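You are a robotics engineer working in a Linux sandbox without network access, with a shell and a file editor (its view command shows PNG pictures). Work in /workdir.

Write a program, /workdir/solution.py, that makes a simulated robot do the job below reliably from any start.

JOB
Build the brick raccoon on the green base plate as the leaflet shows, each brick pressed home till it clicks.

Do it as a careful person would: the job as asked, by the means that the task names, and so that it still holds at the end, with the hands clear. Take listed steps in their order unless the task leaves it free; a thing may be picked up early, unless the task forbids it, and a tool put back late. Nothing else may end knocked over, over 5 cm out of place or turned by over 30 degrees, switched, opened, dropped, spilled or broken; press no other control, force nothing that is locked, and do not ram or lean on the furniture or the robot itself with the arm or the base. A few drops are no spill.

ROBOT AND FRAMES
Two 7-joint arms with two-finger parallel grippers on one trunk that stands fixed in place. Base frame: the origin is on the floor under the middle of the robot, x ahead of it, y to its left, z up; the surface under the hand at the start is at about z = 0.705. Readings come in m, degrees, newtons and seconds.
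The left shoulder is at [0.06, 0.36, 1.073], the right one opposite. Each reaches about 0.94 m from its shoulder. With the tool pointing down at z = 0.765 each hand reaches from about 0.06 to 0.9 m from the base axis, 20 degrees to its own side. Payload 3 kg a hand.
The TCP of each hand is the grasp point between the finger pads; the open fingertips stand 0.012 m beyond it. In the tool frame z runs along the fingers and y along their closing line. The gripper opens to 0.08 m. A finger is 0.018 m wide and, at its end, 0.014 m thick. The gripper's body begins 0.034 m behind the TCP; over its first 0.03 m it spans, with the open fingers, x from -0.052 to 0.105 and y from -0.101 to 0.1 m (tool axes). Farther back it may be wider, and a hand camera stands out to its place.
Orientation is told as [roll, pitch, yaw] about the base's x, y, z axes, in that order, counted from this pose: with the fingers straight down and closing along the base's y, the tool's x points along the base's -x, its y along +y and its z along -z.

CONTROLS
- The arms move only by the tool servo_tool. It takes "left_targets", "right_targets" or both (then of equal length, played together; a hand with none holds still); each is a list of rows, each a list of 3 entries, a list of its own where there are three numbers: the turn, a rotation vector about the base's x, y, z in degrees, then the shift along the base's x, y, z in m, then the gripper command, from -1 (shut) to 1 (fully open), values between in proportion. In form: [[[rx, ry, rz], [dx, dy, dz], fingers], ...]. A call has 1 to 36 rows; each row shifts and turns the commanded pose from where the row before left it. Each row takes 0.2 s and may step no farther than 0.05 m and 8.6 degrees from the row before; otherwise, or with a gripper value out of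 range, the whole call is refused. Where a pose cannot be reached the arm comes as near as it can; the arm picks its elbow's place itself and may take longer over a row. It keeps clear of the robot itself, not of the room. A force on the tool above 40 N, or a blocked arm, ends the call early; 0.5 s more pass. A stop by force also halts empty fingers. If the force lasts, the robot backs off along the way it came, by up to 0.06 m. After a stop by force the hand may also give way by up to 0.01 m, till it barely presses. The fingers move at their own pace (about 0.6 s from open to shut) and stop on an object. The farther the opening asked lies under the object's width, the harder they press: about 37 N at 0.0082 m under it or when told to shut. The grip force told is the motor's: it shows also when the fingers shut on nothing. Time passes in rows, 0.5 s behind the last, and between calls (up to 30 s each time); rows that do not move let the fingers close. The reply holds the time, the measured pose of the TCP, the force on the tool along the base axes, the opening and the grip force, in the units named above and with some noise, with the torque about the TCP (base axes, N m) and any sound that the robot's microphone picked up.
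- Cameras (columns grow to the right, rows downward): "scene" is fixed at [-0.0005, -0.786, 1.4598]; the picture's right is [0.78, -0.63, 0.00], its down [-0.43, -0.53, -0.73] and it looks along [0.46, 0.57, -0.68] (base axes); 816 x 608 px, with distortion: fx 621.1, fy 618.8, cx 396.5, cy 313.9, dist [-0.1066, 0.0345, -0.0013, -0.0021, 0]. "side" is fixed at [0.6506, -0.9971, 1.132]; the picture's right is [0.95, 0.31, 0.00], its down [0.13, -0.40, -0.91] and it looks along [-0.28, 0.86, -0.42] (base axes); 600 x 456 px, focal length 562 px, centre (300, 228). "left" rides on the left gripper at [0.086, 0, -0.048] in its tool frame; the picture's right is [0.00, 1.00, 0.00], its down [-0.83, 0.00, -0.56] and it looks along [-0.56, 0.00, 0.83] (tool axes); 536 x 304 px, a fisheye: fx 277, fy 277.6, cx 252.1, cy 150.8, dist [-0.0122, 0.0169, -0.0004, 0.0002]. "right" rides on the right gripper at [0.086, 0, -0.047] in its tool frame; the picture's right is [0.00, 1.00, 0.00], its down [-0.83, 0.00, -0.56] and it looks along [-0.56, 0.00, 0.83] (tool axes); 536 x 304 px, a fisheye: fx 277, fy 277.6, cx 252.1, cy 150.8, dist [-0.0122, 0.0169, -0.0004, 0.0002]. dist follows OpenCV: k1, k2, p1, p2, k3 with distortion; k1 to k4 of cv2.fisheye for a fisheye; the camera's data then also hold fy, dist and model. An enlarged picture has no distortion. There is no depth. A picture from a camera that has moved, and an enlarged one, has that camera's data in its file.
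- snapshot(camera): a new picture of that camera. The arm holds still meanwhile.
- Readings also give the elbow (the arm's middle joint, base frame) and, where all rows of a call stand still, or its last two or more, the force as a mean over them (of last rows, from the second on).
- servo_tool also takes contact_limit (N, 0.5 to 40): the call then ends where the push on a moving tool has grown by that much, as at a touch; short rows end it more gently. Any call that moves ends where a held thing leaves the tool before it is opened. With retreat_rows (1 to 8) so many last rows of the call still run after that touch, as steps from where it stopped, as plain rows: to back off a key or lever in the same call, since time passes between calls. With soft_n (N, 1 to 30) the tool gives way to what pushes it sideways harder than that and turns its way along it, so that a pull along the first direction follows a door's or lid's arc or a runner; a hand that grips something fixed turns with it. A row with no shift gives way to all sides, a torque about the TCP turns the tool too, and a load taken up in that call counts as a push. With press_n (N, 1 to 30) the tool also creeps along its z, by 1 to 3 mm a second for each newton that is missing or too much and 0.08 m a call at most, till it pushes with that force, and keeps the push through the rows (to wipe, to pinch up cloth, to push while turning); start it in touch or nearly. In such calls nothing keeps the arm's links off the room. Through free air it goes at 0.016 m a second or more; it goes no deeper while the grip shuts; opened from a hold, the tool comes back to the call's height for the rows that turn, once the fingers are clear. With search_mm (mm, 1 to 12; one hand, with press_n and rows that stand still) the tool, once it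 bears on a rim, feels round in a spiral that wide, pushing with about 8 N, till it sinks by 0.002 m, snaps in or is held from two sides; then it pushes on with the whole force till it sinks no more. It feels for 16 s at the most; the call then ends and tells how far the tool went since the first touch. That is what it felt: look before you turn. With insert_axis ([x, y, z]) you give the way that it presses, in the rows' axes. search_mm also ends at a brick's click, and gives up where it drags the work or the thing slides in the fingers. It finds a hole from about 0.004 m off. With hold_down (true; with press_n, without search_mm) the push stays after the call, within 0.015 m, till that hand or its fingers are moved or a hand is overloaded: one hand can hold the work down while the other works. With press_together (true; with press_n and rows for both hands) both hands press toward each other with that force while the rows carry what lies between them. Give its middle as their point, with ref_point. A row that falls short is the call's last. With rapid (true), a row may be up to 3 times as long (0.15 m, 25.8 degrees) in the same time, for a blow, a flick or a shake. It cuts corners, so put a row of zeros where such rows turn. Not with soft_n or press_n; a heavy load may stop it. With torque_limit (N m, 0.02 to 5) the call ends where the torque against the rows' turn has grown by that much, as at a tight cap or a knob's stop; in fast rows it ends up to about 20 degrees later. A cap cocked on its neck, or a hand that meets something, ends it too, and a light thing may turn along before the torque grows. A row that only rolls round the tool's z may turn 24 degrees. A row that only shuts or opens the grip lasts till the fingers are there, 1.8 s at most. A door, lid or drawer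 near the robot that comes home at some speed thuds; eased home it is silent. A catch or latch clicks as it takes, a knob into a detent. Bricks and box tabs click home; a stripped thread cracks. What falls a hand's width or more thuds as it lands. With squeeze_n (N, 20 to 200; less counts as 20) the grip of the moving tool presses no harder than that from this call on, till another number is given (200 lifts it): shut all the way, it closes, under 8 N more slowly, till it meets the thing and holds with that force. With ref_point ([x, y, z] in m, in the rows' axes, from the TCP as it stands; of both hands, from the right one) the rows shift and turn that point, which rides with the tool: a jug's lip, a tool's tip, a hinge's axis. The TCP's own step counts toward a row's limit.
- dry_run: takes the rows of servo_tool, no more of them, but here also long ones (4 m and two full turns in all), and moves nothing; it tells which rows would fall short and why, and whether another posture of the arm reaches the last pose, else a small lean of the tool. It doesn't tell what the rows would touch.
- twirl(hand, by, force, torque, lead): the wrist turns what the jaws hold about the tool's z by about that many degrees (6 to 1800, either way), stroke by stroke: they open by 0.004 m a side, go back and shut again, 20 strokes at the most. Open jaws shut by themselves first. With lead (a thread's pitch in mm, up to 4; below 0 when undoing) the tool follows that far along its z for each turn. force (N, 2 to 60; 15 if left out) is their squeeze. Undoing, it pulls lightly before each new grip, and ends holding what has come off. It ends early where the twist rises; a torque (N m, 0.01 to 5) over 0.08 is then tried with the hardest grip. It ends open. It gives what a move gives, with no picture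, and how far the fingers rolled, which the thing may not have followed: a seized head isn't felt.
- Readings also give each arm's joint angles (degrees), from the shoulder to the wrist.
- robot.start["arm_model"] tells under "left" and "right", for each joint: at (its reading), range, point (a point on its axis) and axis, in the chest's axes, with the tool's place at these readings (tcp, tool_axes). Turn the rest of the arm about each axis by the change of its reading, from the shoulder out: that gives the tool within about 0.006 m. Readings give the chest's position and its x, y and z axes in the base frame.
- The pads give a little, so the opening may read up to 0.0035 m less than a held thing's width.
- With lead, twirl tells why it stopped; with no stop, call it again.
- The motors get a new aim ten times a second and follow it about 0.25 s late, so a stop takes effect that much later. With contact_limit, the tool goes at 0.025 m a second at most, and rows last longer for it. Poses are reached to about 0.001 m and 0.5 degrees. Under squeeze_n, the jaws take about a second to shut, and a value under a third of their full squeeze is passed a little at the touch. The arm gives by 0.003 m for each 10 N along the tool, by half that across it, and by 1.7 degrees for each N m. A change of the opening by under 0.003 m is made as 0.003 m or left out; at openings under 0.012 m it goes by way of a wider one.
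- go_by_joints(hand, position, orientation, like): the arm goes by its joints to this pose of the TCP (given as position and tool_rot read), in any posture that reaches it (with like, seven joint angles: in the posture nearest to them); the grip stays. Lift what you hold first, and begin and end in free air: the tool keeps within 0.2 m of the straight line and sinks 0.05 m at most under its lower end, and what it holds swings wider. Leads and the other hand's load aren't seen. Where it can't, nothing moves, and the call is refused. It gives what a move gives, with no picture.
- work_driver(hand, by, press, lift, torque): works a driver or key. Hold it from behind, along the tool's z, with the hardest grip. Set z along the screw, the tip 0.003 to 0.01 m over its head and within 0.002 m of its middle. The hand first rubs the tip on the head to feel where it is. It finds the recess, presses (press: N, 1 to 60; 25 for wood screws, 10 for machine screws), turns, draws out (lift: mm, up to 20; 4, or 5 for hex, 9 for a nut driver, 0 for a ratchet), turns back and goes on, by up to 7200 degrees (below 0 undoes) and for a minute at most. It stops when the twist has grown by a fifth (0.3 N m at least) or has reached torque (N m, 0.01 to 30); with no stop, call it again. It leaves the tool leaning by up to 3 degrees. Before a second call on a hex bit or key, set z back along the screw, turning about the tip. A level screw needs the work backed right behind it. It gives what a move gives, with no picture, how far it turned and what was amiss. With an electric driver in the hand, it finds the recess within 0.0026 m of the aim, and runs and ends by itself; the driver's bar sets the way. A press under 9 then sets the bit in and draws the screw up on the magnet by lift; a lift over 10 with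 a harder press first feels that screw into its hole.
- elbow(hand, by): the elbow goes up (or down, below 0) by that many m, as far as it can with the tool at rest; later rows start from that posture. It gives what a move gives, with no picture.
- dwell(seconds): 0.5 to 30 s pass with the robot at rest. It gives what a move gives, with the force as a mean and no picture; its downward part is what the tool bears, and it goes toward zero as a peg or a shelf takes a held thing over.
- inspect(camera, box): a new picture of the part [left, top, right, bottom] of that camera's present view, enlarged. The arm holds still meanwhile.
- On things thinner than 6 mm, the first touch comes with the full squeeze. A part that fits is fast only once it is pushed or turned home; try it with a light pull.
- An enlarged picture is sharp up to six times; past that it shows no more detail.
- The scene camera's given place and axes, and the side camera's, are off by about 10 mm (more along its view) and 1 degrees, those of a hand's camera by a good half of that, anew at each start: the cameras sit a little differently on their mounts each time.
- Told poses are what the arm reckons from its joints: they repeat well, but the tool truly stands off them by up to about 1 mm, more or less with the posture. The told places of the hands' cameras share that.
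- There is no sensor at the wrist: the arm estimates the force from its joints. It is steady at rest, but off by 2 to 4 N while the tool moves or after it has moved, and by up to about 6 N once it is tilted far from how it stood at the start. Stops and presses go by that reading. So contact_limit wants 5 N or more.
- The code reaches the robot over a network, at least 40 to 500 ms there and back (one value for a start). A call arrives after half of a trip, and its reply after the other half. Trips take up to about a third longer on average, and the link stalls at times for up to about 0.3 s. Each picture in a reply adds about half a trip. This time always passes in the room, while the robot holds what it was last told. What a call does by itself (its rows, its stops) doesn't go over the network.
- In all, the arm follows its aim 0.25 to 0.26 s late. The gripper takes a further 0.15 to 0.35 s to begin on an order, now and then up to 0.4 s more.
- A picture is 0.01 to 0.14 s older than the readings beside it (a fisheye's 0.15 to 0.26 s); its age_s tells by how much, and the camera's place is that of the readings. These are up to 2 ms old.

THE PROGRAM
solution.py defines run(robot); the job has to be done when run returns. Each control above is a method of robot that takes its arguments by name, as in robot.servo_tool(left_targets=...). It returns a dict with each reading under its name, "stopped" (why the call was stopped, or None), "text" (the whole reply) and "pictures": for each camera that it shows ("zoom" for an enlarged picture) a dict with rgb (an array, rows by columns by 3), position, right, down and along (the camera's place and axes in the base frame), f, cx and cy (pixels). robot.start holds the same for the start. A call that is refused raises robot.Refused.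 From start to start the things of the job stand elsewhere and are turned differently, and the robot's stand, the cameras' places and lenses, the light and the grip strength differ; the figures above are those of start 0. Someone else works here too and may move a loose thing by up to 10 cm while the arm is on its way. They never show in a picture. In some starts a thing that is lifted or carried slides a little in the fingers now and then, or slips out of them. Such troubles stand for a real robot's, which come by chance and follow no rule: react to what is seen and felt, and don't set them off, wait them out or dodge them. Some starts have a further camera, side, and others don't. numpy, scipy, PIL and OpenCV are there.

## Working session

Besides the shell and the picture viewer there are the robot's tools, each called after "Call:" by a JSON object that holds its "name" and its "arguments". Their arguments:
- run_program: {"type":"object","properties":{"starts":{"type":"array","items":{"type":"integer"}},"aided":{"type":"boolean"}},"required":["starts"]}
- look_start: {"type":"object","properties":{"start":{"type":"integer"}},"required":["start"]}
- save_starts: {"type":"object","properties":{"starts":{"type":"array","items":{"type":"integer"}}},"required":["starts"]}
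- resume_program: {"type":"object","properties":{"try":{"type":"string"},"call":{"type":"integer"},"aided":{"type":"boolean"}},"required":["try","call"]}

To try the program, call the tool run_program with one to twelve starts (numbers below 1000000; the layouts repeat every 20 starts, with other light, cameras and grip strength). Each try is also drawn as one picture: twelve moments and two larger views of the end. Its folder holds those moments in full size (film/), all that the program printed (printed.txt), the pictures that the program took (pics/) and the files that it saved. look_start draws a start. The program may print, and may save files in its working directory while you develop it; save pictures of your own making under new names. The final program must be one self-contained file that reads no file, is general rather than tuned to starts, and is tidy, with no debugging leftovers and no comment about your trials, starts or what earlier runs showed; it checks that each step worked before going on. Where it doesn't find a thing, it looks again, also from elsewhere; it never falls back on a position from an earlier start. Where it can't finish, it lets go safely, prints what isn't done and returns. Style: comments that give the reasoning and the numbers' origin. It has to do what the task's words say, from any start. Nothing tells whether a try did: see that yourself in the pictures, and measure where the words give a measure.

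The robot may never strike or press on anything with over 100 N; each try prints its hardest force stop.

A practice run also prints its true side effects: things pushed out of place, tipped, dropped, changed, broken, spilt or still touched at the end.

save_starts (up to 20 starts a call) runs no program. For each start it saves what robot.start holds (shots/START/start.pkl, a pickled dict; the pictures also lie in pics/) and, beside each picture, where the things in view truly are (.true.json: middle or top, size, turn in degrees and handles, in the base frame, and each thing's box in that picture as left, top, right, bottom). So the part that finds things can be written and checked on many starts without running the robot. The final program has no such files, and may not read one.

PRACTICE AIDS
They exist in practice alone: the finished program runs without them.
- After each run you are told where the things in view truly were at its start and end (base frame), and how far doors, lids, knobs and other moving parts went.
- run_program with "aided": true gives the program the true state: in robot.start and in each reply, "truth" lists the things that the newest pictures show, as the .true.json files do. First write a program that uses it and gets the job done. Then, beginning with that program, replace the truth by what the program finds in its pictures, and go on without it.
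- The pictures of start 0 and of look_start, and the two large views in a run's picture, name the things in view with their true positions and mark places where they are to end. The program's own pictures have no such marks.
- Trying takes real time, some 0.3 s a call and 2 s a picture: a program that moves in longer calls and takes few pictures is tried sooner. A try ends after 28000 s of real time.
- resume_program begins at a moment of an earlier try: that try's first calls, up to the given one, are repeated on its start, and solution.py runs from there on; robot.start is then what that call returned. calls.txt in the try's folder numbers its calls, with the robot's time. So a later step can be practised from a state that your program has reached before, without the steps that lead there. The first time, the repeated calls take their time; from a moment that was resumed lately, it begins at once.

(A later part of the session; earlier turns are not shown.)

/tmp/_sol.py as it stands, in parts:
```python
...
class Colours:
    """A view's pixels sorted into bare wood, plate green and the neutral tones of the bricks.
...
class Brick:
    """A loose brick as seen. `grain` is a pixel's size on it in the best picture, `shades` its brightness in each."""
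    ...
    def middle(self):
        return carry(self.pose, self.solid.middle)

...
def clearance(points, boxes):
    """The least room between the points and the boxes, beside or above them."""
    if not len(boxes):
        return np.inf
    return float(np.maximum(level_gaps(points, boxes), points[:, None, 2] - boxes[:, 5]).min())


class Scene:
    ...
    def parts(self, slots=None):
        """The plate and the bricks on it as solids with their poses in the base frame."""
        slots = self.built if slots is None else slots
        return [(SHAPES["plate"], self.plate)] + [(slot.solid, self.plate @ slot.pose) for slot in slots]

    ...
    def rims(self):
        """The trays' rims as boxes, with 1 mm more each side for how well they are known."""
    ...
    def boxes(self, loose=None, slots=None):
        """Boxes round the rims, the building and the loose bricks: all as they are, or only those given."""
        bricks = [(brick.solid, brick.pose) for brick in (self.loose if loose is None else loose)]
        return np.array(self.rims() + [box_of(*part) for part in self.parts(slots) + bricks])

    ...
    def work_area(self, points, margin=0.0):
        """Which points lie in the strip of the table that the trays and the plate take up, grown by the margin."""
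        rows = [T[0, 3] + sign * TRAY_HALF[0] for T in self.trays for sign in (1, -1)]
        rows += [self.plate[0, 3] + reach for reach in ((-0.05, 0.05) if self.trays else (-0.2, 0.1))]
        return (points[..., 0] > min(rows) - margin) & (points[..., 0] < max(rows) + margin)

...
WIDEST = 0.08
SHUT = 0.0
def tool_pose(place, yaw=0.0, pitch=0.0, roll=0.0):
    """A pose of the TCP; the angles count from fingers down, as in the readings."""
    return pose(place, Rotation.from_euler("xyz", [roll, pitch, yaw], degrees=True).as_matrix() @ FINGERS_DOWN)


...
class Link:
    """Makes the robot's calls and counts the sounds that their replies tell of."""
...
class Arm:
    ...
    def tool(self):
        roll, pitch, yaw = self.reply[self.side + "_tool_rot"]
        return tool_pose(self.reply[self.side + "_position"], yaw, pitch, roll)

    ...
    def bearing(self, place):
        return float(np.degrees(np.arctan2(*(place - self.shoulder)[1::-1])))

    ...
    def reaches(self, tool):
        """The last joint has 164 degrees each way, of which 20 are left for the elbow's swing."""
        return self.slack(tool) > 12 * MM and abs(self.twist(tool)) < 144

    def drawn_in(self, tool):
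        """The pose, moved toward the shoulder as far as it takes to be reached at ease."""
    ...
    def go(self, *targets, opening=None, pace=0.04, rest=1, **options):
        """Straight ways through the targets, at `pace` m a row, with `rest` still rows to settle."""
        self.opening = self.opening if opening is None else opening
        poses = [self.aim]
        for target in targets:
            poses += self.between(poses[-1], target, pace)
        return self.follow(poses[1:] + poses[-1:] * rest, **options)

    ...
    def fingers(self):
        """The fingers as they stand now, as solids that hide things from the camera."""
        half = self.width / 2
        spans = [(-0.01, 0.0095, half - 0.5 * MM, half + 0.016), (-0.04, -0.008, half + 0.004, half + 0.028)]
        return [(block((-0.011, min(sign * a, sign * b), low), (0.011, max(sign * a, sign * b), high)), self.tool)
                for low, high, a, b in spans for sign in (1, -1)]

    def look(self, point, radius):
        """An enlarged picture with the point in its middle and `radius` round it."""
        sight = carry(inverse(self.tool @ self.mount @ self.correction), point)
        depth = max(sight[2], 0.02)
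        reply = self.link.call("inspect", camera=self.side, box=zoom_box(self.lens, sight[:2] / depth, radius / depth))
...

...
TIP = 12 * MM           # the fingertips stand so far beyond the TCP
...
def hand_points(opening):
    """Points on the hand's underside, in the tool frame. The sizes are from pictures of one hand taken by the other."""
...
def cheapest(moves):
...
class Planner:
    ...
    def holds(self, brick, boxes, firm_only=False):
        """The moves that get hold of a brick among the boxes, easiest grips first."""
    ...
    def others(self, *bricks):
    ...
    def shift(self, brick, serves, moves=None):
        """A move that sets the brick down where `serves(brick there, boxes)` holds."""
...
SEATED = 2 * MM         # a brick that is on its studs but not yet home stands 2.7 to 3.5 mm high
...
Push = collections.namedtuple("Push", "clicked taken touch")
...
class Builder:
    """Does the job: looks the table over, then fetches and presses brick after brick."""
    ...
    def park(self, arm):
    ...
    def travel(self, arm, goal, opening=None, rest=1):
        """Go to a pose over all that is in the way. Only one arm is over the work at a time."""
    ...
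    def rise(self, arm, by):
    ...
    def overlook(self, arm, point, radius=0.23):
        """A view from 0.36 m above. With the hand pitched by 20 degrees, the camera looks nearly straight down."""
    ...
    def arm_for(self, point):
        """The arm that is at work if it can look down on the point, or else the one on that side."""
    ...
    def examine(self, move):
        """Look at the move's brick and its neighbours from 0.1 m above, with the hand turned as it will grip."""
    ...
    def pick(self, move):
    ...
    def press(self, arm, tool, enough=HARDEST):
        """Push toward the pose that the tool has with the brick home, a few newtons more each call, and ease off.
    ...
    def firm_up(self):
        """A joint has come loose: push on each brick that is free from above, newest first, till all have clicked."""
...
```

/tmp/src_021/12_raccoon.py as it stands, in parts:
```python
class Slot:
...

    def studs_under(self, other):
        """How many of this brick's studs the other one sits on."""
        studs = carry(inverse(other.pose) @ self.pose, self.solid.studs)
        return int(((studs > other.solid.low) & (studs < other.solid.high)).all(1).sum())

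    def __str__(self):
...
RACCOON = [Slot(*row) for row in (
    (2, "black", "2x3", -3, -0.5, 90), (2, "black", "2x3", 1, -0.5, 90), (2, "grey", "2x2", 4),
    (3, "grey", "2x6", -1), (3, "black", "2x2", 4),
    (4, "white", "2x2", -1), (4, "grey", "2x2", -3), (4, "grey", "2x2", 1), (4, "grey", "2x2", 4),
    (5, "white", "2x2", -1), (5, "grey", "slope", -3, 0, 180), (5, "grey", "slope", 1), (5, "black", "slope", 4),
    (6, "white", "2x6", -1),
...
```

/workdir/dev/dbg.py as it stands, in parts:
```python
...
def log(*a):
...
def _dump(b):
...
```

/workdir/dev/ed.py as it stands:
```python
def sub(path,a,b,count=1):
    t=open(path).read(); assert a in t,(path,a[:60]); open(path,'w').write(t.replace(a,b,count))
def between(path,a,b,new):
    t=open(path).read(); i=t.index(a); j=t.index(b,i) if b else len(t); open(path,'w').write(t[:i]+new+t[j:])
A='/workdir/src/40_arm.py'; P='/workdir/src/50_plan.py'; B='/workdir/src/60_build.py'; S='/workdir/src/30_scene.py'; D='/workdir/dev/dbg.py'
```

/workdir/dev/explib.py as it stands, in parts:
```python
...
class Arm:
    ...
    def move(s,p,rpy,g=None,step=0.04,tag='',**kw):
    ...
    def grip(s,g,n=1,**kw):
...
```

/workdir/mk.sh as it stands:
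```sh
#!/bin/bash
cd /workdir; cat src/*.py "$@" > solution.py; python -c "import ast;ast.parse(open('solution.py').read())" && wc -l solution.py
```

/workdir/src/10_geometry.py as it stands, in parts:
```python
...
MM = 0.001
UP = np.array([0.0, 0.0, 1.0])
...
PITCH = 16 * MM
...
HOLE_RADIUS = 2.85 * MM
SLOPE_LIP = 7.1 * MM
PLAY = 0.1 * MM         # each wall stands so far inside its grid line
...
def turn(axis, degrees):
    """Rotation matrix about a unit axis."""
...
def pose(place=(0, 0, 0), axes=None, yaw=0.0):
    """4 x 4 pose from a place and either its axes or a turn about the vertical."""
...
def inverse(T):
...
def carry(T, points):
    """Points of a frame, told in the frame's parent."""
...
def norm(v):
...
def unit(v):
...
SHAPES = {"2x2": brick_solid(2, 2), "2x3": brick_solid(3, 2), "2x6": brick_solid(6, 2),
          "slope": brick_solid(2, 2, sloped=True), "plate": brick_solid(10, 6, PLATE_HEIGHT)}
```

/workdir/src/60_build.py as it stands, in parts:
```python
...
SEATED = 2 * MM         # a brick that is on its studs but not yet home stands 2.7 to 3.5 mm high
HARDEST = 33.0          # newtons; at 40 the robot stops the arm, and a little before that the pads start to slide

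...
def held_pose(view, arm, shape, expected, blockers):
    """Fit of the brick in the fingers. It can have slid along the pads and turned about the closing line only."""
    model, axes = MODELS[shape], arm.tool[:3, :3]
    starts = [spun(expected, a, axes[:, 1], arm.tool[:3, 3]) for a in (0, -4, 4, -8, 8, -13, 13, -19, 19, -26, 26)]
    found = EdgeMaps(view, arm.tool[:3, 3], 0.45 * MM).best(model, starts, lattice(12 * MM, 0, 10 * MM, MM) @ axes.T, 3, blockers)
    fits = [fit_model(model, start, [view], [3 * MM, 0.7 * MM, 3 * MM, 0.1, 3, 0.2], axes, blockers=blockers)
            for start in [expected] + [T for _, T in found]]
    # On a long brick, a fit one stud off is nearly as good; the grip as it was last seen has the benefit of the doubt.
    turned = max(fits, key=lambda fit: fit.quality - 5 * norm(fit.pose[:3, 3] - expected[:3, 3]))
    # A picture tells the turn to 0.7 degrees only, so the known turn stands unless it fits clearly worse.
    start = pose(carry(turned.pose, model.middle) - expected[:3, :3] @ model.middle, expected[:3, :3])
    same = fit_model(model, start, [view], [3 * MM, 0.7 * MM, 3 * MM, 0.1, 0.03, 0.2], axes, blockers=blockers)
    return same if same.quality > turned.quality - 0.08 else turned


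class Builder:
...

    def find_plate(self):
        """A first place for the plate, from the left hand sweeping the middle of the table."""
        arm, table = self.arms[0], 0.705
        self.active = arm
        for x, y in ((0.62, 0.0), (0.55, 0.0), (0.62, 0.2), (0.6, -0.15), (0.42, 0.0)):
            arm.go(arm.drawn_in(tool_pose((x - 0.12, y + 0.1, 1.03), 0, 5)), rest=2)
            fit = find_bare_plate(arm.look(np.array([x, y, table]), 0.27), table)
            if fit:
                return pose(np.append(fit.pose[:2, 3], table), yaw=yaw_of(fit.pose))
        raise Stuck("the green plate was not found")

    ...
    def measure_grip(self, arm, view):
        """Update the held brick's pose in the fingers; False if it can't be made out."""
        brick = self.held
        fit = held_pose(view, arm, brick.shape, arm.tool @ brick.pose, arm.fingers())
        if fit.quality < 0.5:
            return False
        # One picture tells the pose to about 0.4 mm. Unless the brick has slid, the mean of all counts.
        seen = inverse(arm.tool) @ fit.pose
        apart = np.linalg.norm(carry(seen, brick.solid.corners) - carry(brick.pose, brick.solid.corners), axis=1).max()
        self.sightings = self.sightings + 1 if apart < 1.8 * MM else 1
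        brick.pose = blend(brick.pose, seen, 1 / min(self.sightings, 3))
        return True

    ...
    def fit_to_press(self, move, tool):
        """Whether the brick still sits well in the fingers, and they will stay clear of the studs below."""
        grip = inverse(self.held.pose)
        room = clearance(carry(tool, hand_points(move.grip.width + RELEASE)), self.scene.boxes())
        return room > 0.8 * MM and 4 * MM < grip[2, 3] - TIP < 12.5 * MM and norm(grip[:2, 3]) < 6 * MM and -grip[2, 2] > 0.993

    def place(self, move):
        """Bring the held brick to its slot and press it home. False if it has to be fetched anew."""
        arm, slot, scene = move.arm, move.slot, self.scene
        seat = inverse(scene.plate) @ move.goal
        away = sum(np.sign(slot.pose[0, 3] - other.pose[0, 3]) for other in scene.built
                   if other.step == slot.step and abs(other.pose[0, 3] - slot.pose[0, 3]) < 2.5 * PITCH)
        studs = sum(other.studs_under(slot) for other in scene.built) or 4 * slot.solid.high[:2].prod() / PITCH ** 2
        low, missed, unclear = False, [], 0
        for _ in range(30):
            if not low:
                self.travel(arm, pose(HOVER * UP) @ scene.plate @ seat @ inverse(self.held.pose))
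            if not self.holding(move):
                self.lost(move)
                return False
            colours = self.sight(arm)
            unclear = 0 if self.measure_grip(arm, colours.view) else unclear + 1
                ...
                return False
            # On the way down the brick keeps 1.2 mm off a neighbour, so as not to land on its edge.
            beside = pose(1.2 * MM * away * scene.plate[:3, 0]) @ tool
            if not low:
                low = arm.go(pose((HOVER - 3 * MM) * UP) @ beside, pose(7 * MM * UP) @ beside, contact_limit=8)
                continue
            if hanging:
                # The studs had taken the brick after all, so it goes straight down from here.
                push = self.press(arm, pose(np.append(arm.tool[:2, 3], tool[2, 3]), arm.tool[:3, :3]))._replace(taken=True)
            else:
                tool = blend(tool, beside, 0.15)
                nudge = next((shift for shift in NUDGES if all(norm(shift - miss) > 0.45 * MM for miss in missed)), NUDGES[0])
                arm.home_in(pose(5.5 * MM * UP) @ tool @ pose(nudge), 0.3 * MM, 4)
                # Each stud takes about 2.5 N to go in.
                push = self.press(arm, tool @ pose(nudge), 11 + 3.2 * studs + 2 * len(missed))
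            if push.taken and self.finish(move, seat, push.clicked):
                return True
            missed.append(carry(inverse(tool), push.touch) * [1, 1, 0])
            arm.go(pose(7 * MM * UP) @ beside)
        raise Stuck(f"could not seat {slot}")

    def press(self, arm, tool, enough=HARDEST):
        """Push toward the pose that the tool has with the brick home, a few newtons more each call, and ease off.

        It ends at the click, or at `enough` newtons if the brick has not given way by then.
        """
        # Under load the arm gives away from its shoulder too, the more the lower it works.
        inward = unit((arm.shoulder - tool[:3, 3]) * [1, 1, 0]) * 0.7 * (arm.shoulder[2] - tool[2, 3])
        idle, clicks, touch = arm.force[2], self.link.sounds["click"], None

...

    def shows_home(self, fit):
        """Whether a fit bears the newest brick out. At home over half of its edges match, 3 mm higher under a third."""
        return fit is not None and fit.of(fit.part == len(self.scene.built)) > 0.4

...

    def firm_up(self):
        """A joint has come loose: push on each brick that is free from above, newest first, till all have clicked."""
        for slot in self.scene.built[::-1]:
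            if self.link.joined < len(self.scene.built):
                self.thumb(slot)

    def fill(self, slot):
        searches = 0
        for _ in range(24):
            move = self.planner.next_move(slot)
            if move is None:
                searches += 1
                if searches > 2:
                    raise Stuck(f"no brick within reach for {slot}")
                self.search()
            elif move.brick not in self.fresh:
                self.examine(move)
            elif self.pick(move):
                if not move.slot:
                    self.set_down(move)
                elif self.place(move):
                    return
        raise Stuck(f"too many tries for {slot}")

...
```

```bash
cd /workdir && cp -r src /tmp/src_023 && cat > /tmp/e.py <<'EOF'
import sys; sys.path.insert(0,'/workdir/dev')
from ed import *
sub('/workdir/src/10_geometry.py','SLOPE_LIP = 7.1 * MM','SLOPE_LIP = 6.7 * MM')
sub('/workdir/src/12_raccoon.py','''    def studs_under(self, other):
        """How many of this brick's studs the other one sits on."""
        studs = carry(inverse(other.pose) @ self.pose, self.solid.studs)
        return int(((studs > other.solid.low) & (studs < other.solid.high)).all(1).sum())
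''','''    @functools.cached_property
    def studs(self):
        """How many studs the brick sits on."""
        studs = np.vstack([SHAPES["plate"].studs] + [carry(other.pose, other.solid.studs) for other in RACCOON])
        studs = carry(inverse(self.pose), studs)
        return int(((studs > self.solid.low) & (studs < self.solid.high)).all(1).sum())
''')
sub(B,'''    # A picture tells the turn to 0.7 degrees only, so the known turn stands unless it fits clearly worse.
''','''    # From the camera's side, 4 degrees of turn can look like 0.4 mm of shift. So the known turn stands unless
    # it fits worse, and clearly so if the brick has not slid.
''')
sub(B,'''    return same if same.quality > turned.quality - 0.08 else turned
''','''    slid = norm((same.pose - expected)[:3, 3]) > 1.8 * MM
    return same if same.quality > turned.quality - (0.08 if slid else 0.2) else turned
''')
sub(B,'''arm.tool @ brick.pose, arm.fingers())
        if fit.quality < 0.5:''','''arm.tool @ brick.pose, arm.fingers() + self.scene.parts())
        if fit.quality < 0.4:''')
sub(B,'''        """Whether the brick still sits well in the fingers, and they will stay clear of the studs below."""''',
'''        """Whether the brick still sits square in the fingers, and they will stay clear of the studs below."""''')
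sub(B,'''        return room > 0.8 * MM and 4 * MM < grip[2, 3] - TIP < 12.5 * MM and norm(grip[:2, 3]) < 6 * MM and -grip[2, 2] > 0.993
''','''        square = -grip[2, 2] > np.cos(np.radians(1.5))
        return square and room > 0.8 * MM and 4 * MM < grip[2, 3] - TIP < 12.5 * MM and norm(grip[:2, 3]) < 6 * MM
''')
sub(B,'''        studs = sum(other.studs_under(slot) for other in scene.built) or 4 * slot.solid.high[:2].prod() / PITCH ** 2
''','')
sub(B,'''                push = self.press(arm, pose(np.append(arm.tool[:2, 3], tool[2, 3]), arm.tool[:3, :3]))._replace(taken=True)
''','''                tool = pose(np.append(arm.tool[:2, 3], tool[2, 3]), arm.tool[:3, :3])
                push = self.press(arm, tool, slot.studs)._replace(taken=True)
''')
sub(B,'''                # Each stud takes about 2.5 N to go in.
                push = self.press(arm, tool @ pose(nudge), 11 + 3.2 * studs + 2 * len(missed))
''','''                push = self.press(arm, tool @ pose(nudge), slot.studs)
''')
between(B,'    def press(self','    def shows_home','''    def press(self, arm, tool, studs):
        """Push toward the pose that the tool has with the brick home, a few newtons more each call, and ease off.

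        It ends at the click, or at 10 N more than so many studs take. A harder push on a brick that stands
        askew only levers the joints below it open.
        """
        # Under load the arm gives away from its shoulder too, the more the lower it works. With this much
        # inward travel the sideways push on the building stays under 2 N.
        inward = unit((arm.shoulder - tool[:3, 3]) * [1, 1, 0]) * (0.7 * (arm.shoulder[2] - tool[2, 3]) + 0.09)
        idle, before, touch = arm.force[2], self.link.sounds.copy(), None

        def push(depth, target=tool):
            load = max(0.0, depth + (arm.tool - tool)[2, 3] - 4 * MM)
            going = arm.go(pose(load * inward - depth * UP) @ target, pushing=True, pace=3 * MM)
            gap, heard = (arm.tool - tool)[2, 3], self.link.sounds - before
            # A click while the brick is still high comes from a joint farther down.
            return going and not heard["pop"], gap, heard["click"] > 0 and gap < SEATED

        depth = 0.0
        while True:
            going, gap, clicked = push(depth)
            force = arm.force[2]
            if touch is None and force - idle > 4:
                touch = arm.tool[:3, 3]
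            sunk = 0.0 if touch is None else touch[2] - arm.tool[2, 3]
            taken = gap < SEATED or gap < 3.8 * MM and sunk > 0.45 * MM
            if clicked or not going or not -SEATED < gap < 5.5 * MM or force > min(HARDEST, idle + 10 + STUD_FORCE * studs):
                break
            depth += (2.2 if force < 26 else 1.2) * MM      # the arm is a spring of about 2 N a millimetre
        if going and not clicked and gap < SEATED and self.held and self.held.shape == "slope":
            # Once it is let go, a slope has no studs on its low side to push on; so that side is tipped down now.
            _, gap, clicked = push(depth, tool @ self.held.pose @ pose(axes=turn((0, 1, 0), 4)) @ inverse(self.held.pose))
        if not clicked and gap < 5.5 * MM:
            _, gap, clicked = push(max(0.0, -gap), pose(tool[:3, 3], arm.aim[:3, :3]))     # it may yet give way
        arm.go(arm.tool, pushing=True, pace=6 * MM)
        return Push(clicked, taken or gap < SEATED, arm.tool[:3, 3] if touch is None else touch)

    def thumb(self, slot):
        """Push on a brick's studs with the shut fingertips till something clicks.

        A long brick goes in end by end, which takes two thirds of the force, and then clicks at a push on its middle.
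        """
        for offset in (-1.5, 1.5, 0, -2, 2, 0) if slot.shape == "2x6" else (0,):
            choice = self.planner.thumb(slot, offset * PITCH, self.active)
            if choice and self.travel(choice[0], pose(8 * MM * UP) @ choice[1], SHUT, rest=3):
                joined = self.link.joined
                self.press(*choice, slot.studs / 2 if offset else slot.studs)
                self.rise(choice[0], 0.012)
                if self.link.joined > joined:
                    return True
        return False

''')
between(B,'    def firm_up','    def fill','''    def firm_up(self):
        """A joint has come loose: push on the bricks that are free from above till all have clicked.

        The broadest go first, since a push on them reaches the most joints and can't lever any open.
        """
        for slot in 2 * sorted(self.scene.built[::-1], key=lambda slot: -slot.studs):
            while self.link.joined < len(self.scene.built) and self.thumb(slot):
                pass

''')
sub(B,'''HARDEST = 33.0 ''','''STUD_FORCE = 2.7        # newtons; each stud takes 2.5 to 2.7 to go in
HARDEST = 33.0 ''')
EOF
python /tmp/e.py && ./mk.sh dev/dbg.py && python - <<'EOF'
import sys; sys.path.insert(0,'/workdir/dev')
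from dv import *
print([s.studs for s in RACCOON])
EOF
cat > /tmp/exp2.py <<'EOF'
# mis-estimate the pitch of the ears on purpose
_fit=Builder.fit_to_press
Builder.fit_to_press=lambda s,m,t: True
_mg=Builder.measure_grip
_LEAN=[-4.3,4.3]
def _m(s,arm,view):
    b=s.held
    if not hasattr(b,'true'): b.true=b.pose; b.lean=_LEAN.pop(0)
    b.pose=b.true; r=_mg(s,arm,view); b.true=b.pose
    sign=1 if b.pose[0,0]>0 else -1
    b.pose=b.pose@pose(axes=turn((0,1,0),-b.lean)); log('lean',b.lean,sign)
    return r
Builder.measure_grip=_m
EOF
python dev/res.py 023_start116 490 /tmp/exp2.py
```

```text
1852 solution.py
[6, 6, 4, 8, 4, 4, 4, 4, 4, 4, 4, 4, 4, 8, 4, 4, 4, 12, 4, 4]
```

Call:
{"name": "resume_program", "arguments": {"try": "023_start116", "call": 490}}

```text
start 116: the program ran to its end; ended at 1023 s after 46 calls; force stops 0; side effects: coon is still touched; picture: runs/025_start116/film.png
truly, at the start (base frame, m): green base plate middle [0.724, 0.123, 0.71], turned 53.0 degrees; black two-by-three brick middle [0.74, -0.153, 0.722], turned -91.0 degrees; black two-by-three brick middle [0.563, -0.006, 0.717], turned -19.0 degrees; grey two-by-two brick middle [0.694, 0.358, 0.722], turned -79.0 degrees; grey two-by-six brick middle [0.567, 0.099, 0.717], turned 141.0 degrees; black two-by-two brick middle [0.722, 0.498, 0.722], turned 115.0 degrees; grey two-by-two brick middle [0.711, 0.589, 0.717], turned -165.0 degrees; white two-by-two brick middle [0.683, -0.381, 0.717], turned -179.0 degrees; grey two-by-two brick middle [0.672, -0.081, 0.722], turned -87.0 degrees; grey two-by-two brick middle [0.607, -0.079, 0.722], turned 98.0 degrees; grey two-by-two sloped brick middle [0.628, 0.587, 0.717], turned -12.0 degrees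; white two-by-two brick middle [0.641, 0.306, 0.722], turned 9.0 degrees; grey two-by-two sloped brick middle [0.763, -0.23, 0.722], turned -176.0 degrees; black two-by-two sloped brick middle [0.683, -0.228, 0.722], turned -125.0 degrees; white two-by-six brick middle [0.742, 0.341, 0.722], turned -89.0 degrees; black two-by-two brick middle [0.596, -0.426, 0.717], turned 22.0 degrees
truly, at the end (base frame, m): green base plate middle [0.735, 0.117, 0.71], turned 52.0 degrees; black two-by-three brick middle [0.751, 0.124, 0.723], turned -38.0 degrees; black two-by-three brick middle [0.712, 0.074, 0.723], turned -38.0 degrees; grey two-by-two brick middle [0.705, 0.079, 0.761], turned 142.0 degrees; grey two-by-six brick middle [0.725, 0.104, 0.742], turned 52.0 degrees; black two-by-two brick middle [0.775, 0.167, 0.742], turned 52.0 degrees; grey two-by-two brick middle [0.775, 0.167, 0.761], turned 52.0 degrees; white two-by-two brick middle [0.725, 0.104, 0.781], turned -128.0 degrees; grey two-by-two brick middle [0.745, 0.129, 0.761], turned -128.0 degrees; grey two-by-two brick middle [0.725, 0.104, 0.819], turned 142.0 degrees; grey two-by-two sloped brick middle [0.705, 0.079, 0.781], turned -128.0 degrees; white two-by-two brick middle [0.725, 0.104, 0.761], turned -128.0 degrees; grey two-by-two sloped brick middle [0.745, 0.129, 0.781], turned 52.0 degrees; black two-by-two sloped brick middle [0.744, 0.128, 0.888], turned -129.0 degrees; white two-by-six brick middle [0.725, 0.104, 0.8], turned -128.0 degrees; black two-by-two brick middle [0.705, 0.079, 0.819], turned 52.0 degrees
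File "solution.py", line 1844, in g
    def g(*a,**k): pre(*a,**k); return f(*a,**k)
                                       ~^^^^^^^^
  File "solution.py", line 1731, in fill
    elif self.place(move):
         ~~~~~~~~~~^^^^^^
  File "solution.py", line 1595, in place
    unclear = 0 if self.measure_grip(arm, colours.view) else unclear + 1
                   ~~~~~~~~~~~~~~~~~^^^^^^^^^^^^^^^^^^^
  File "solution.py", line 1865, in _m
    if not hasattr(b,'true'): b.true=b.pose; b.lean=_LEAN.pop(0)
                                                    ~~~~~~~~~^^^
IndexError: pop from empty list
```

```bash
cd /workdir && grep -v "THUMB.*False\|PLAN\|notice\|elbow" runs/025_start116/log.txt | sed -e 's/  */ /g' | cut -c1-220
```

```text
[490 0s] == FILL step 9: black slope at stud -3
[495 944s] pick True w 0.0308
[497 949s] held q 0.84 [ 0.15 0.67 -0.97] mm rot [ 0. 0. -0.] cpu 0.3
[497 949s] lean -4.3 -1
[497 949s] track {} ('q 0.78', '(0.7352 0.1177 0.7054 y51.7)', 'tilt', [-0.12, 0.1], 'last 0.81') cpu 1.2
[499 953s] held q 0.84 [ 0.1 -0.39 0.23] mm rot [ 0. 0. -0.] cpu 0.3
[499 953s] lean -4.3 -1
[499 953s] track {} ('q 0.79', '(0.7351 0.1171 0.7058 y51.7)', 'tilt', [-0.16, 0.16], 'last 0.89') cpu 1.0
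[512 969s] PRESS True taken slope at (-0.2 0.4) 3.2|5 2.5|7 2.0|9 1.2|12 1.2|16 1.2|20 1.1|23 -0.1|21 -0.1|-0 drift (-1.4 0.5)
[515 972s] track {} ('q 0.79', '(0.7348 0.1171 0.7055 y51.6)', 'tilt', [-0.15, 0.1], 'last 0.78') cpu 1.2
[515 972s] finish True joined 19 built 19 
[515 972s] == FILL step 9: black slope at stud +1
[522 991s] pick True w 0.0308
[524 994s] held q 0.88 [-0.82 0.16 -0.61] mm rot [-0. -0. 0.01] cpu 0.3
[524 994s] lean 4.3 1
[534 1020s] pick True w 0.0308
[536 1023s] Traceback (most recent call last):
 File "solution.py", line 1873, in run
 try: experiment(_restore(Spy(robot),_STATE))
 ~~~~~~~~~~^^^^^^^^^^^^^^^^^^^^^^^^^^^^^
 File "solution.py", line 1857, in experiment
 def experiment(b): b.build()
 ~~~~~~~^^
 File "solution.py", line 1738, in build
 self.fill(slot)
 ~~~~~~~~~^^^^^^
 File "solution.py", line 1844, in g
 def g(*a,**k): pre(*a,**k); return f(*a,**k)
 ~^^^^^^^^
 File "solution.py", line 1731, in fill
 elif self.place(move):
 ~~~~~~~~~~^^^^^^
 File "solution.py", line 1595, in place
 unclear = 0 if self.measure_grip(arm, colours.view) else unclear + 1
 ~~~~~~~~~~~~~~~~~^^^^^^^^^^^^^^^^^^^
 File "solution.py", line 1865, in _m
 if not hasattr(b,'true'): b.true=b.pose; b.lean=_LEAN.pop(0)
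 ~~~~~~~~~^^^
IndexError: pop from empty list
```

```bash
cd /workdir && cat > /tmp/exp2.py <<'EOF'
Builder.fit_to_press=lambda s,m,t: True
_mg=Builder.measure_grip
def _m(s,arm,view):
    b=s.held
    if not s.move.slot: return _mg(s,arm,view)
    if not hasattr(b,'true'): b.true=b.pose
    b.pose=b.true; r=_mg(s,arm,view); b.true=b.pose
    b.pose=b.pose@pose(axes=turn((0,1,0),-4.3))
    return r
Builder.measure_grip=_m
EOF
python dev/res.py 023_start116 490 /tmp/exp2.py
```

```text
(no output)
```

Call:
{"name": "resume_program", "arguments": {"try": "023_start116", "call": 490}}

```text
start 116: the program ran to its end; ended at 1068 s after 80 calls; force stops 0; side effects: none; picture: runs/026_start116/film.png
truly, at the start (base frame, m): green base plate middle [0.724, 0.123, 0.71], turned 53.0 degrees; black two-by-three brick middle [0.74, -0.153, 0.722], turned -91.0 degrees; black two-by-three brick middle [0.563, -0.006, 0.717], turned -19.0 degrees; grey two-by-two brick middle [0.694, 0.358, 0.722], turned -79.0 degrees; grey two-by-six brick middle [0.567, 0.099, 0.717], turned 141.0 degrees; black two-by-two brick middle [0.722, 0.498, 0.722], turned 115.0 degrees; grey two-by-two brick middle [0.711, 0.589, 0.717], turned -165.0 degrees; white two-by-two brick middle [0.683, -0.381, 0.717], turned -179.0 degrees; grey two-by-two brick middle [0.672, -0.081, 0.722], turned -87.0 degrees; grey two-by-two brick middle [0.607, -0.079, 0.722], turned 98.0 degrees; grey two-by-two sloped brick middle [0.628, 0.587, 0.717], turned -12.0 degrees; white two-by-two brick middle [0.641, 0.306, 0.722], turned 9.0 degrees; grey two-by-two sloped brick middle [0.763, -0.23, 0.722], turned -176.0 degrees; black two-by-two sloped brick middle [0.683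, -0.228, 0.722], turned -125.0 degrees; white two-by-six brick middle [0.742, 0.341, 0.722], turned -89.0 degrees; black two-by-two brick middle [0.596, -0.426, 0.717], turned 22.0 degrees
truly, at the end (base frame, m): green base plate middle [0.739, 0.115, 0.71], turned 52.0 degrees; black two-by-three brick middle [0.755, 0.123, 0.723], turned -38.0 degrees; black two-by-three brick middle [0.716, 0.072, 0.723], turned -38.0 degrees; grey two-by-two brick middle [0.709, 0.077, 0.761], turned 142.0 degrees; grey two-by-six brick middle [0.729, 0.102, 0.742], turned 52.0 degrees; black two-by-two brick middle [0.778, 0.166, 0.742], turned 52.0 degrees; grey two-by-two brick middle [0.778, 0.166, 0.761], turned 52.0 degrees; white two-by-two brick middle [0.729, 0.102, 0.781], turned -128.0 degrees; grey two-by-two brick middle [0.748, 0.128, 0.761], turned -127.0 degrees; grey two-by-two brick middle [0.729, 0.102, 0.819], turned 142.0 degrees; grey two-by-two sloped brick middle [0.709, 0.077, 0.781], turned -128.0 degrees; white two-by-two brick middle [0.729, 0.102, 0.761], turned -128.0 degrees; grey two-by-two sloped brick middle [0.749, 0.128, 0.781], turned 52.0 degrees; black two-by-two sloped brick middle [0.749, 0.127, 0.858], turned -128.0 degrees; white two-by-six brick middle [0.729, 0.102, 0.8], turned -128.0 degrees; black two-by-two brick middle [0.71, 0.077, 0.819], turned 53.0 degrees
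```

```bash
cd /workdir && grep -v "THUMB.*False\|PLAN\|notice\|elbow" runs/026_start116/log.txt | sed -e 's/  */ /g' | cut -c1-220
```

```text
[490 0s] == FILL step 9: black slope at stud -3
[495 944s] pick True w 0.0308
[497 950s] held q 0.84 [-0.11 0.43 -0.44] mm rot [ 0. 0. -0.] cpu 0.3
[497 950s] track {} ('q 0.79', '(0.7352 0.1174 0.7053 y51.7)', 'tilt', [-0.12, 0.12], 'last 0.82') cpu 1.2
[499 953s] held q 0.83 [ 0.43 -0.01 -0.37] mm rot [ 0. 0. -0.] cpu 0.3
[499 953s] track {} ('q 0.78', '(0.7353 0.1173 0.7055 y51.7)', 'tilt', [-0.16, 0.12], 'last 0.82') cpu 1.0
[513 971s] PRESS False taken slope at (-0.1 -0.4) 3.1|5 2.0|8 1.2|11 1.1|14 1.0|17 1.0|21 1.0|23 0.5|26 0.5|3 0.6|1 drift (-0.5 0.1)
[516 974s] track {} ('q 0.73', '(0.7353 0.1172 0.7055 y51.6)', 'tilt', [-0.14, 0.13], 'last 0.40') cpu 1.2
[522 986s] PRESS True taken None at (-0.6 -0.4) 1.6|4 1.1|8 0.6|9 -0.5|12 -0.3|2 drift (-1.9 -0.7)
[523 987s] THUMB step 9: black slope at stud -3 True
[524 987s] track {} ('q 0.70', '(0.7372 0.1174 0.7053 y52.1)', 'tilt', [0.22, 0.4], 'last 0.76') cpu 0.8
[524 987s] finish True joined 19 built 19 
[524 987s] == FILL step 9: black slope at stud +1
[531 1005s] pick True w 0.0308
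[533 1008s] held q 0.89 [-0.56 0.2 -0.18] mm rot [ 0. -0. -0.] cpu 0.3
[543 1033s] pick True w 0.0308
[545 1037s] held q 0.88 [ 1.04 0.58 -0.03] mm rot [ 0. -0. -0.] cpu 0.3
[545 1037s] track {} ('q 0.85', '(0.7373 0.1170 0.7055 y52.0)', 'tilt', [-0.04, 0.09], 'last 0.69') cpu 0.7
[547 1040s] held q 0.85 [-0.08 -0.08 -0.24] mm rot [ 0. -0. -0.] cpu 0.3
[547 1040s] track {} ('q 0.75', '(0.7376 0.1170 0.7057 y52.2)', 'tilt', [-0.04, -0.01], 'last 0.62') cpu 0.6
[558 1054s] PRESS False taken slope at (-0.5 0.1) 3.2|5 2.5|9 2.1|12 0.9|13 0.9|16 0.9|20 0.8|22 0.5|22 0.6|1 0.6|0 drift (-0.4 -0.0)
[561 1056s] track {} ('q 0.75', '(0.7383 0.1156 0.7055 y52.1)', 'tilt', [-0.02, 0.2], 'last 0.47') cpu 0.6
[568 1067s] PRESS True taken None at (-0.1 0.5) 1.7|4 1.2|6 0.8|7 -0.4|10 -0.6|12 -0.5|0 drift (-1.8 0.5)
[569 1068s] THUMB step 9: black slope at stud +1 True
[570 1068s] track {} ('q 0.84', '(0.7384 0.1155 0.7058 y52.2)', 'tilt', [-0.07, 0.12], 'last 0.75') cpu 0.7
[570 1068s] finish True joined 20 built 20 
```

```bash
cd /workdir && ./mk.sh dev/dbg.py; grep -l "LOST\|thud" runs/*/log.txt; for f in $(grep -l "LOST\|thud" runs/*/log.txt); do echo == $f; grep -B7 -A3 "LOST" $f | sed 's/  */ /g' | cut -c1-230 | head -24; done; python - <<'EOF'
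import json,glob
f=sorted(glob.glob('/workdir/shots/3/*left*.true.json')+glob.glob('/workdir/shots/3/pics/*left*.true.json'))[0]
print(json.dumps(json.load(open(f)))[:900])
EOF
```

```text
1852 solution.py
runs/021_start111/log.txt
== runs/021_start111/log.txt
[104 227s] notice [('grey', '2x6', 0.84, 0.81)] patches 2 missing 0 cpu 5.5
[104 227s] PLAN step 3: grey 2x6 at stud -1 -> ('right', 'grey', '2x6', '(0.5021 -0.0220 0.7048 y99.8)', 'grip', [0.0, 0.0, 19.5], 'open 41', 'cost 0.0', 'slot') cpu 0.0
[107 239s] pick True w 0.0311
[108 241s] servo right 13 {} pos [0.613, -0.0086, 0.762] F [0.5, 2.6, -0.2] w 0.0 stopped in row 8 (right hand): the held thing left the tool; the commanded pose is now the measured one
[110 245s] track {} ('q 0.78', '(0.7120 0.0092 0.7045 y31.6)', 'tilt', [0.11, 0.03], 'last 0.74') cpu 1.2
[110 245s] notice [('grey', '2x6', 0.87, 0.72), ('grey', '2x2', 0.84, 0.7)] patches 6 missing 0 cpu 10.0
[110 245s] SEARCH done, missing 0
[110 245s] LOST handled
[110 245s] PLAN step 3: grey 2x6 at stud -1 -> ('right', 'grey', '2x6', '(0.5631 -0.0163 0.7050 y77.9)', 'grip', [0.0, 0.0, 19.5], 'open 41', 'cost 0.0', 'slot') cpu 0.0
[112 261s] notice [('grey', '2x6', 0.84, 0.79)] patches 0 missing 0 cpu 2.7
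[112 261s] PLAN step 3: grey 2x6 at stud -1 -> ('right', 'grey', '2x6', '(0.5632 -0.0163 0.7051 y77.9)', 'grip', [0.0, 0.0, 19.5], 'open 41', 'cost 0.0', 'slot') cpu 0.0
{"time_s": 0.0, "things": [{"name": "green base plate", "centre": [0.691, -0.015, 0.71], "size": [0.16, 0.096, 0.011], "yaw": -140.0, "tilt": 0, "foot_top_z": [0.705, 0.716], "box": [53, 138, 154, 230]}, {"name": "black two-by-three brick", "centre": [0.66, -0.249, 0.722], "size": [0.048, 0.032, 0.023], "yaw": 86.0, "tilt": 0, "foot_top_z": [0.71, 0.733], "box": [-13, 163, 14, 185]}, {"name": "black two-by-three brick", "centre": [0.536, -0.382, 0.722], "size": [0.048, 0.032, 0.023], "yaw": 31.0, "tilt": 0, "foot_top_z": [0.71, 0.733], "box": [-66, 105, -45, 138]}, {"name": "grey two-by-two brick", "centre": [0.629, 0.271, 0.722], "size": [0.032, 0.032, 0.023], "yaw": 87.0, "tilt": 0, "foot_top_z": [0.71, 0.733], "box": [266, 146, 294, 175]}, {"name": "grey two-by-six brick", "centre": [0.541, -0.216, 0.722], "size": [0.096, 0.032, 0.023], "yaw": 88.0, "tilt": 0, "foot_top_z": [0.71, 0.7
```

```bash
cd /workdir && cat > /tmp/e.py <<'EOF'
import sys; sys.path.insert(0,'/workdir/dev')
from ed import *
sub(B,'''    def find_plate(self):''','''    def lifted_clear(self, tool):
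        """The pose, raised till the open hand is 10 mm clear of everything."""
        obstacles = np.vstack([self.scene.boxes(), self.scene.clutter])
        while clearance(carry(tool, hand_points(WIDEST)), obstacles) < 0.01:
            tool = pose(0.01 * UP) @ tool
        return tool

    def look_round(self, point):
        """Views of a point from four sides, 0.27 m off and 44 degrees from the vertical."""
        arm, views = self.arm_for(point), []
        for twist in (-135, -45, 45, 135):
            tool = tool_pose((0, 0, 0), arm.bearing(point) - 45 * arm.sign + twist, -10)
            camera = tool @ arm.mount
            tool = arm.drawn_in(pose(point - 0.27 * camera[:3, 2] - camera[:3, 3]) @ tool)
            self.travel(arm, self.lifted_clear(tool), WIDEST, rest=2)
            views.append(Colours(arm.look(point, 0.085)))
        return views

    def find_plate(self):''')
EOF
python /tmp/e.py; cat > dev/exp_drop.py <<'EOF'
_LAST={}
_lc=Link.call
def _call(s,name,**k):
    r=_lc(s,name,**k)
    if r.get('truth'): _LAST['t']=r['truth']
    return r
Link.call=_call
def things():
    t=_LAST['t']; t=t.get('things',t) if isinstance(t,dict) else t
    return [x for x in t if 'brick' in x['name']]
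def drop(b,rng,brick,target,tilt):
    sc=b.scene
    for _ in range(3):
        m=cheapest(b.planner.holds(brick,sc.boxes(b.planner.others(brick))))
        if not m: return None
        if brick in b.fresh: break
        b.examine(m); brick=min(sc.loose,key=lambda o:norm(o.middle-brick.middle))
    if not m.arm.reaches(tool_pose(target+0.1*UP,m.arm.bearing(target))) or m.arm.sign*target[1]<-0.15: return None
    if not b.pick(m): return None
    arm=m.arm
    lean=rng.normal(size=2); lean*=tilt/norm(lean)
    tool=arm.drawn_in(tool_pose(target+0.06*UP,arm.bearing(target)-45*arm.sign+rng.uniform(-90,90),lean[0],lean[1]*0.7))
    pts=np.vstack([hand_points(0.06),b.load()])
    while clearance(carry(tool,pts),np.vstack([sc.boxes(),sc.clutter]))<0.012 or carry(tool,pts)[:,2].min()<sc.table+0.03: tool=pose(0.005*UP)@tool
    b.travel(arm,tool)
    arm.go(arm.aim,opening=0.06,rest=3); b.held=None; b.rise(arm,0.03)
    return brick,tool[:3,3]
def experiment(b):
    rng=np.random.default_rng(SEED); sc=b.scene; done=[]; n=0
    for _ in range(60):
        if n>=COUNT: break
        want=WANT[n%len(WANT)]
        c=[o for o in sc.loose if not hasattr(o,'odd') and all(norm(o.middle-d)>0.08 for d in done)]
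        c=[o for o in c if o.shape==want] or c
        if not c: break
        brick=c[rng.integers(len(c))]
        kind=rng.choice(['free','rim','brick','plate'],p=[.35,.2,.25,.2])
        if kind=='plate': target=carry(sc.plate,[rng.uniform(-.07,.07),rng.uniform(-.04,.04),0])
        elif kind=='rim': r=sc.rims()[rng.integers(len(sc.rims()))]; s=rng.uniform(-.1,.1); target=np.array([r[0]+s*np.cos(r[2]),r[1]+s*np.sin(r[2]),sc.table])
        elif kind=='brick': target=sc.loose[rng.integers(len(sc.loose))].pose[:3,3]+np.append(rng.normal(size=2)*0.015,0)
        else: target=brick.pose[:3,3]+rng.uniform(.2,.8)*(sc.plate-brick.pose)[:3,3]
        if any(norm((target-d)[:2])<0.13 for d in done) or not sc.work_area(target,-0.03): continue
        r=drop(b,rng,brick,target,rng.choice([0,25,45,60],p=[.15,.25,.3,.3]))
        if r is None: continue
        brick,at=r; arm=b.active
        top=b.overlook(arm,at,0.2); fingers=arm.fingers()
        known=[o.middle for o in sc.loose]+[carry(T,s.middle) for s,T in sc.parts()[1:]]
        size={'2x2':0.032,'slope':0.032,'2x3':0.048,'2x6':0.096}[brick.shape]
        T=[x for x in things() if brick.colour in x['name'] and ('sloped' in x['name'])==(brick.shape=='slope') and ({'2x3':'three','2x6':'six'}.get(brick.shape,'by-two') in x['name'])]
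        if not T: log('no truth',brick.shape); continue
        t=max(T,key=lambda x:min([norm(np.array(x['centre'])-k) for k in known]+[0.03])-0.01*norm(np.array(x['centre'])-at))
        c=np.array(t['centre']); log('DROP',n,kind,brick.colour,brick.shape,'rolled %.3f'%norm((c-at)[:2]),{k:v for k,v in t.items() if k not in('box','name')})
        views=b.look_round(c+np.append(rng.normal(size=2)*0.008,0))
        pk=lambda v:dict(v.view.__dict__,rgb=v.view.rgb.astype(np.uint8))
        _dump(b)
        pickle.dump(dict(top=pk(top),fingers=[(s.low,s.high,T) for s,T in fingers],views=[pk(v) for v in views],truth=t,shape=brick.shape,colour=brick.colour,at=at,state=pickle.load(open('state_%d.pkl'%_N[0],'rb'))),open('drop_%d.pkl'%n,'wb'))
        odd=Brick('2x6' if brick.shape=='2x6' else '2x3',pose(c-[0,0,0.004],yaw=t['yaw']),1,0,0); odd.odd=True; sc.loose.append(odd); done.append(c); n+=1
    b.park(b.active)
EOF
(cat dev/exp_drop.py; echo "SEED=1; COUNT=8; WANT=['2x2','slope','2x6','2x3']") > /tmp/x.py; python dev/res.py 023_start116 38 /tmp/x.py
```

```text
(no output)
```

Call:
{"name": "resume_program", "arguments": {"try": "023_start116", "call": 38, "aided": true}}

```text
start 116: the program ran to its end; ended at 660 s after 173 calls; force stops 1, the hardest at 40 N; side effects: none; picture: runs/027_start116/film.png
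truly, at the start (base frame, m): green base plate middle [0.724, 0.123, 0.71], turned 53.0 degrees; black two-by-three brick middle [0.74, -0.153, 0.722], turned -91.0 degrees; black two-by-three brick middle [0.563, -0.006, 0.717], turned -19.0 degrees; grey two-by-two brick middle [0.694, 0.358, 0.722], turned -79.0 degrees; grey two-by-six brick middle [0.567, 0.099, 0.717], turned 141.0 degrees; black two-by-two brick middle [0.722, 0.498, 0.722], turned 115.0 degrees; grey two-by-two brick middle [0.711, 0.589, 0.717], turned -165.0 degrees; white two-by-two brick middle [0.683, -0.381, 0.717], turned -179.0 degrees; grey two-by-two brick middle [0.672, -0.081, 0.722], turned -87.0 degrees; grey two-by-two brick middle [0.607, -0.079, 0.722], turned 98.0 degrees; grey two-by-two sloped brick middle [0.628, 0.587, 0.717], turned -12.0 degrees; white two-by-two brick middle [0.641, 0.306, 0.722], turned 9.0 degrees; grey two-by-two sloped brick middle [0.763, -0.23, 0.722], turned -176.0 degrees; black two-by-two sloped brick middle [0.683, -0.228, 0.722], turned -125.0 degrees; white two-by-six brick middle [0.742, 0.341, 0.722], turned -89.0 degrees; black two-by-two brick middle [0.596, -0.426, 0.717], turned 22.0 degrees
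truly, at the end (base frame, m):
```

```bash
cd /workdir; grep "DROP\|Error\|no truth\|reach\|stopped" runs/027_start116/log.txt | grep -v elbow | sed -e 's/  */ /g' | cut -c1-260
```

```text
[50 102s] DROP 0 plate grey 2x2 rolled 0.002 {'centre': [0.664, 0.106, 0.757], 'size': [0.032, 0.032, 0.023], 'yaw': 96.0, 'tilt': 21, 'foot_top_z': [0.738, 0.776]}
[68 146s] DROP 1 free grey slope rolled 0.224 {'centre': [0.628, 0.587, 0.717], 'size': [0.032, 0.032, 0.023], 'yaw': -12.0, 'tilt': 0, 'foot_top_z': [0.705, 0.728]}
[121 348s] DROP 2 rim black slope rolled 0.620 {'centre': [0.683, -0.228, 0.722], 'size': [0.032, 0.032, 0.023], 'yaw': -125.0, 'tilt': 0, 'foot_top_z': [0.71, 0.733]}
[144 398s] DROP 3 brick black 2x3 rolled 0.164 {'centre': [0.74, -0.153, 0.722], 'size': [0.048, 0.032, 0.023], 'yaw': -91.0, 'tilt': 0, 'foot_top_z': [0.71, 0.733]}
[193 603s] DROP 4 brick grey 2x2 rolled 0.150 {'centre': [0.694, 0.358, 0.722], 'size': [0.032, 0.032, 0.023], 'yaw': -79.0, 'tilt': 0, 'foot_top_z': [0.71, 0.733]}
[207 644s] servo right 5 {} pos [0.6072, -0.0793, 0.7593] F [-0.8, -1.2, 0.7] w 0.0407 stops so far: 1, the hardest at 40 N | stopped in row 5 (right hand): the force on the tool passed its limit at 40 N (the readings are from after the stop); the commanded po
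```

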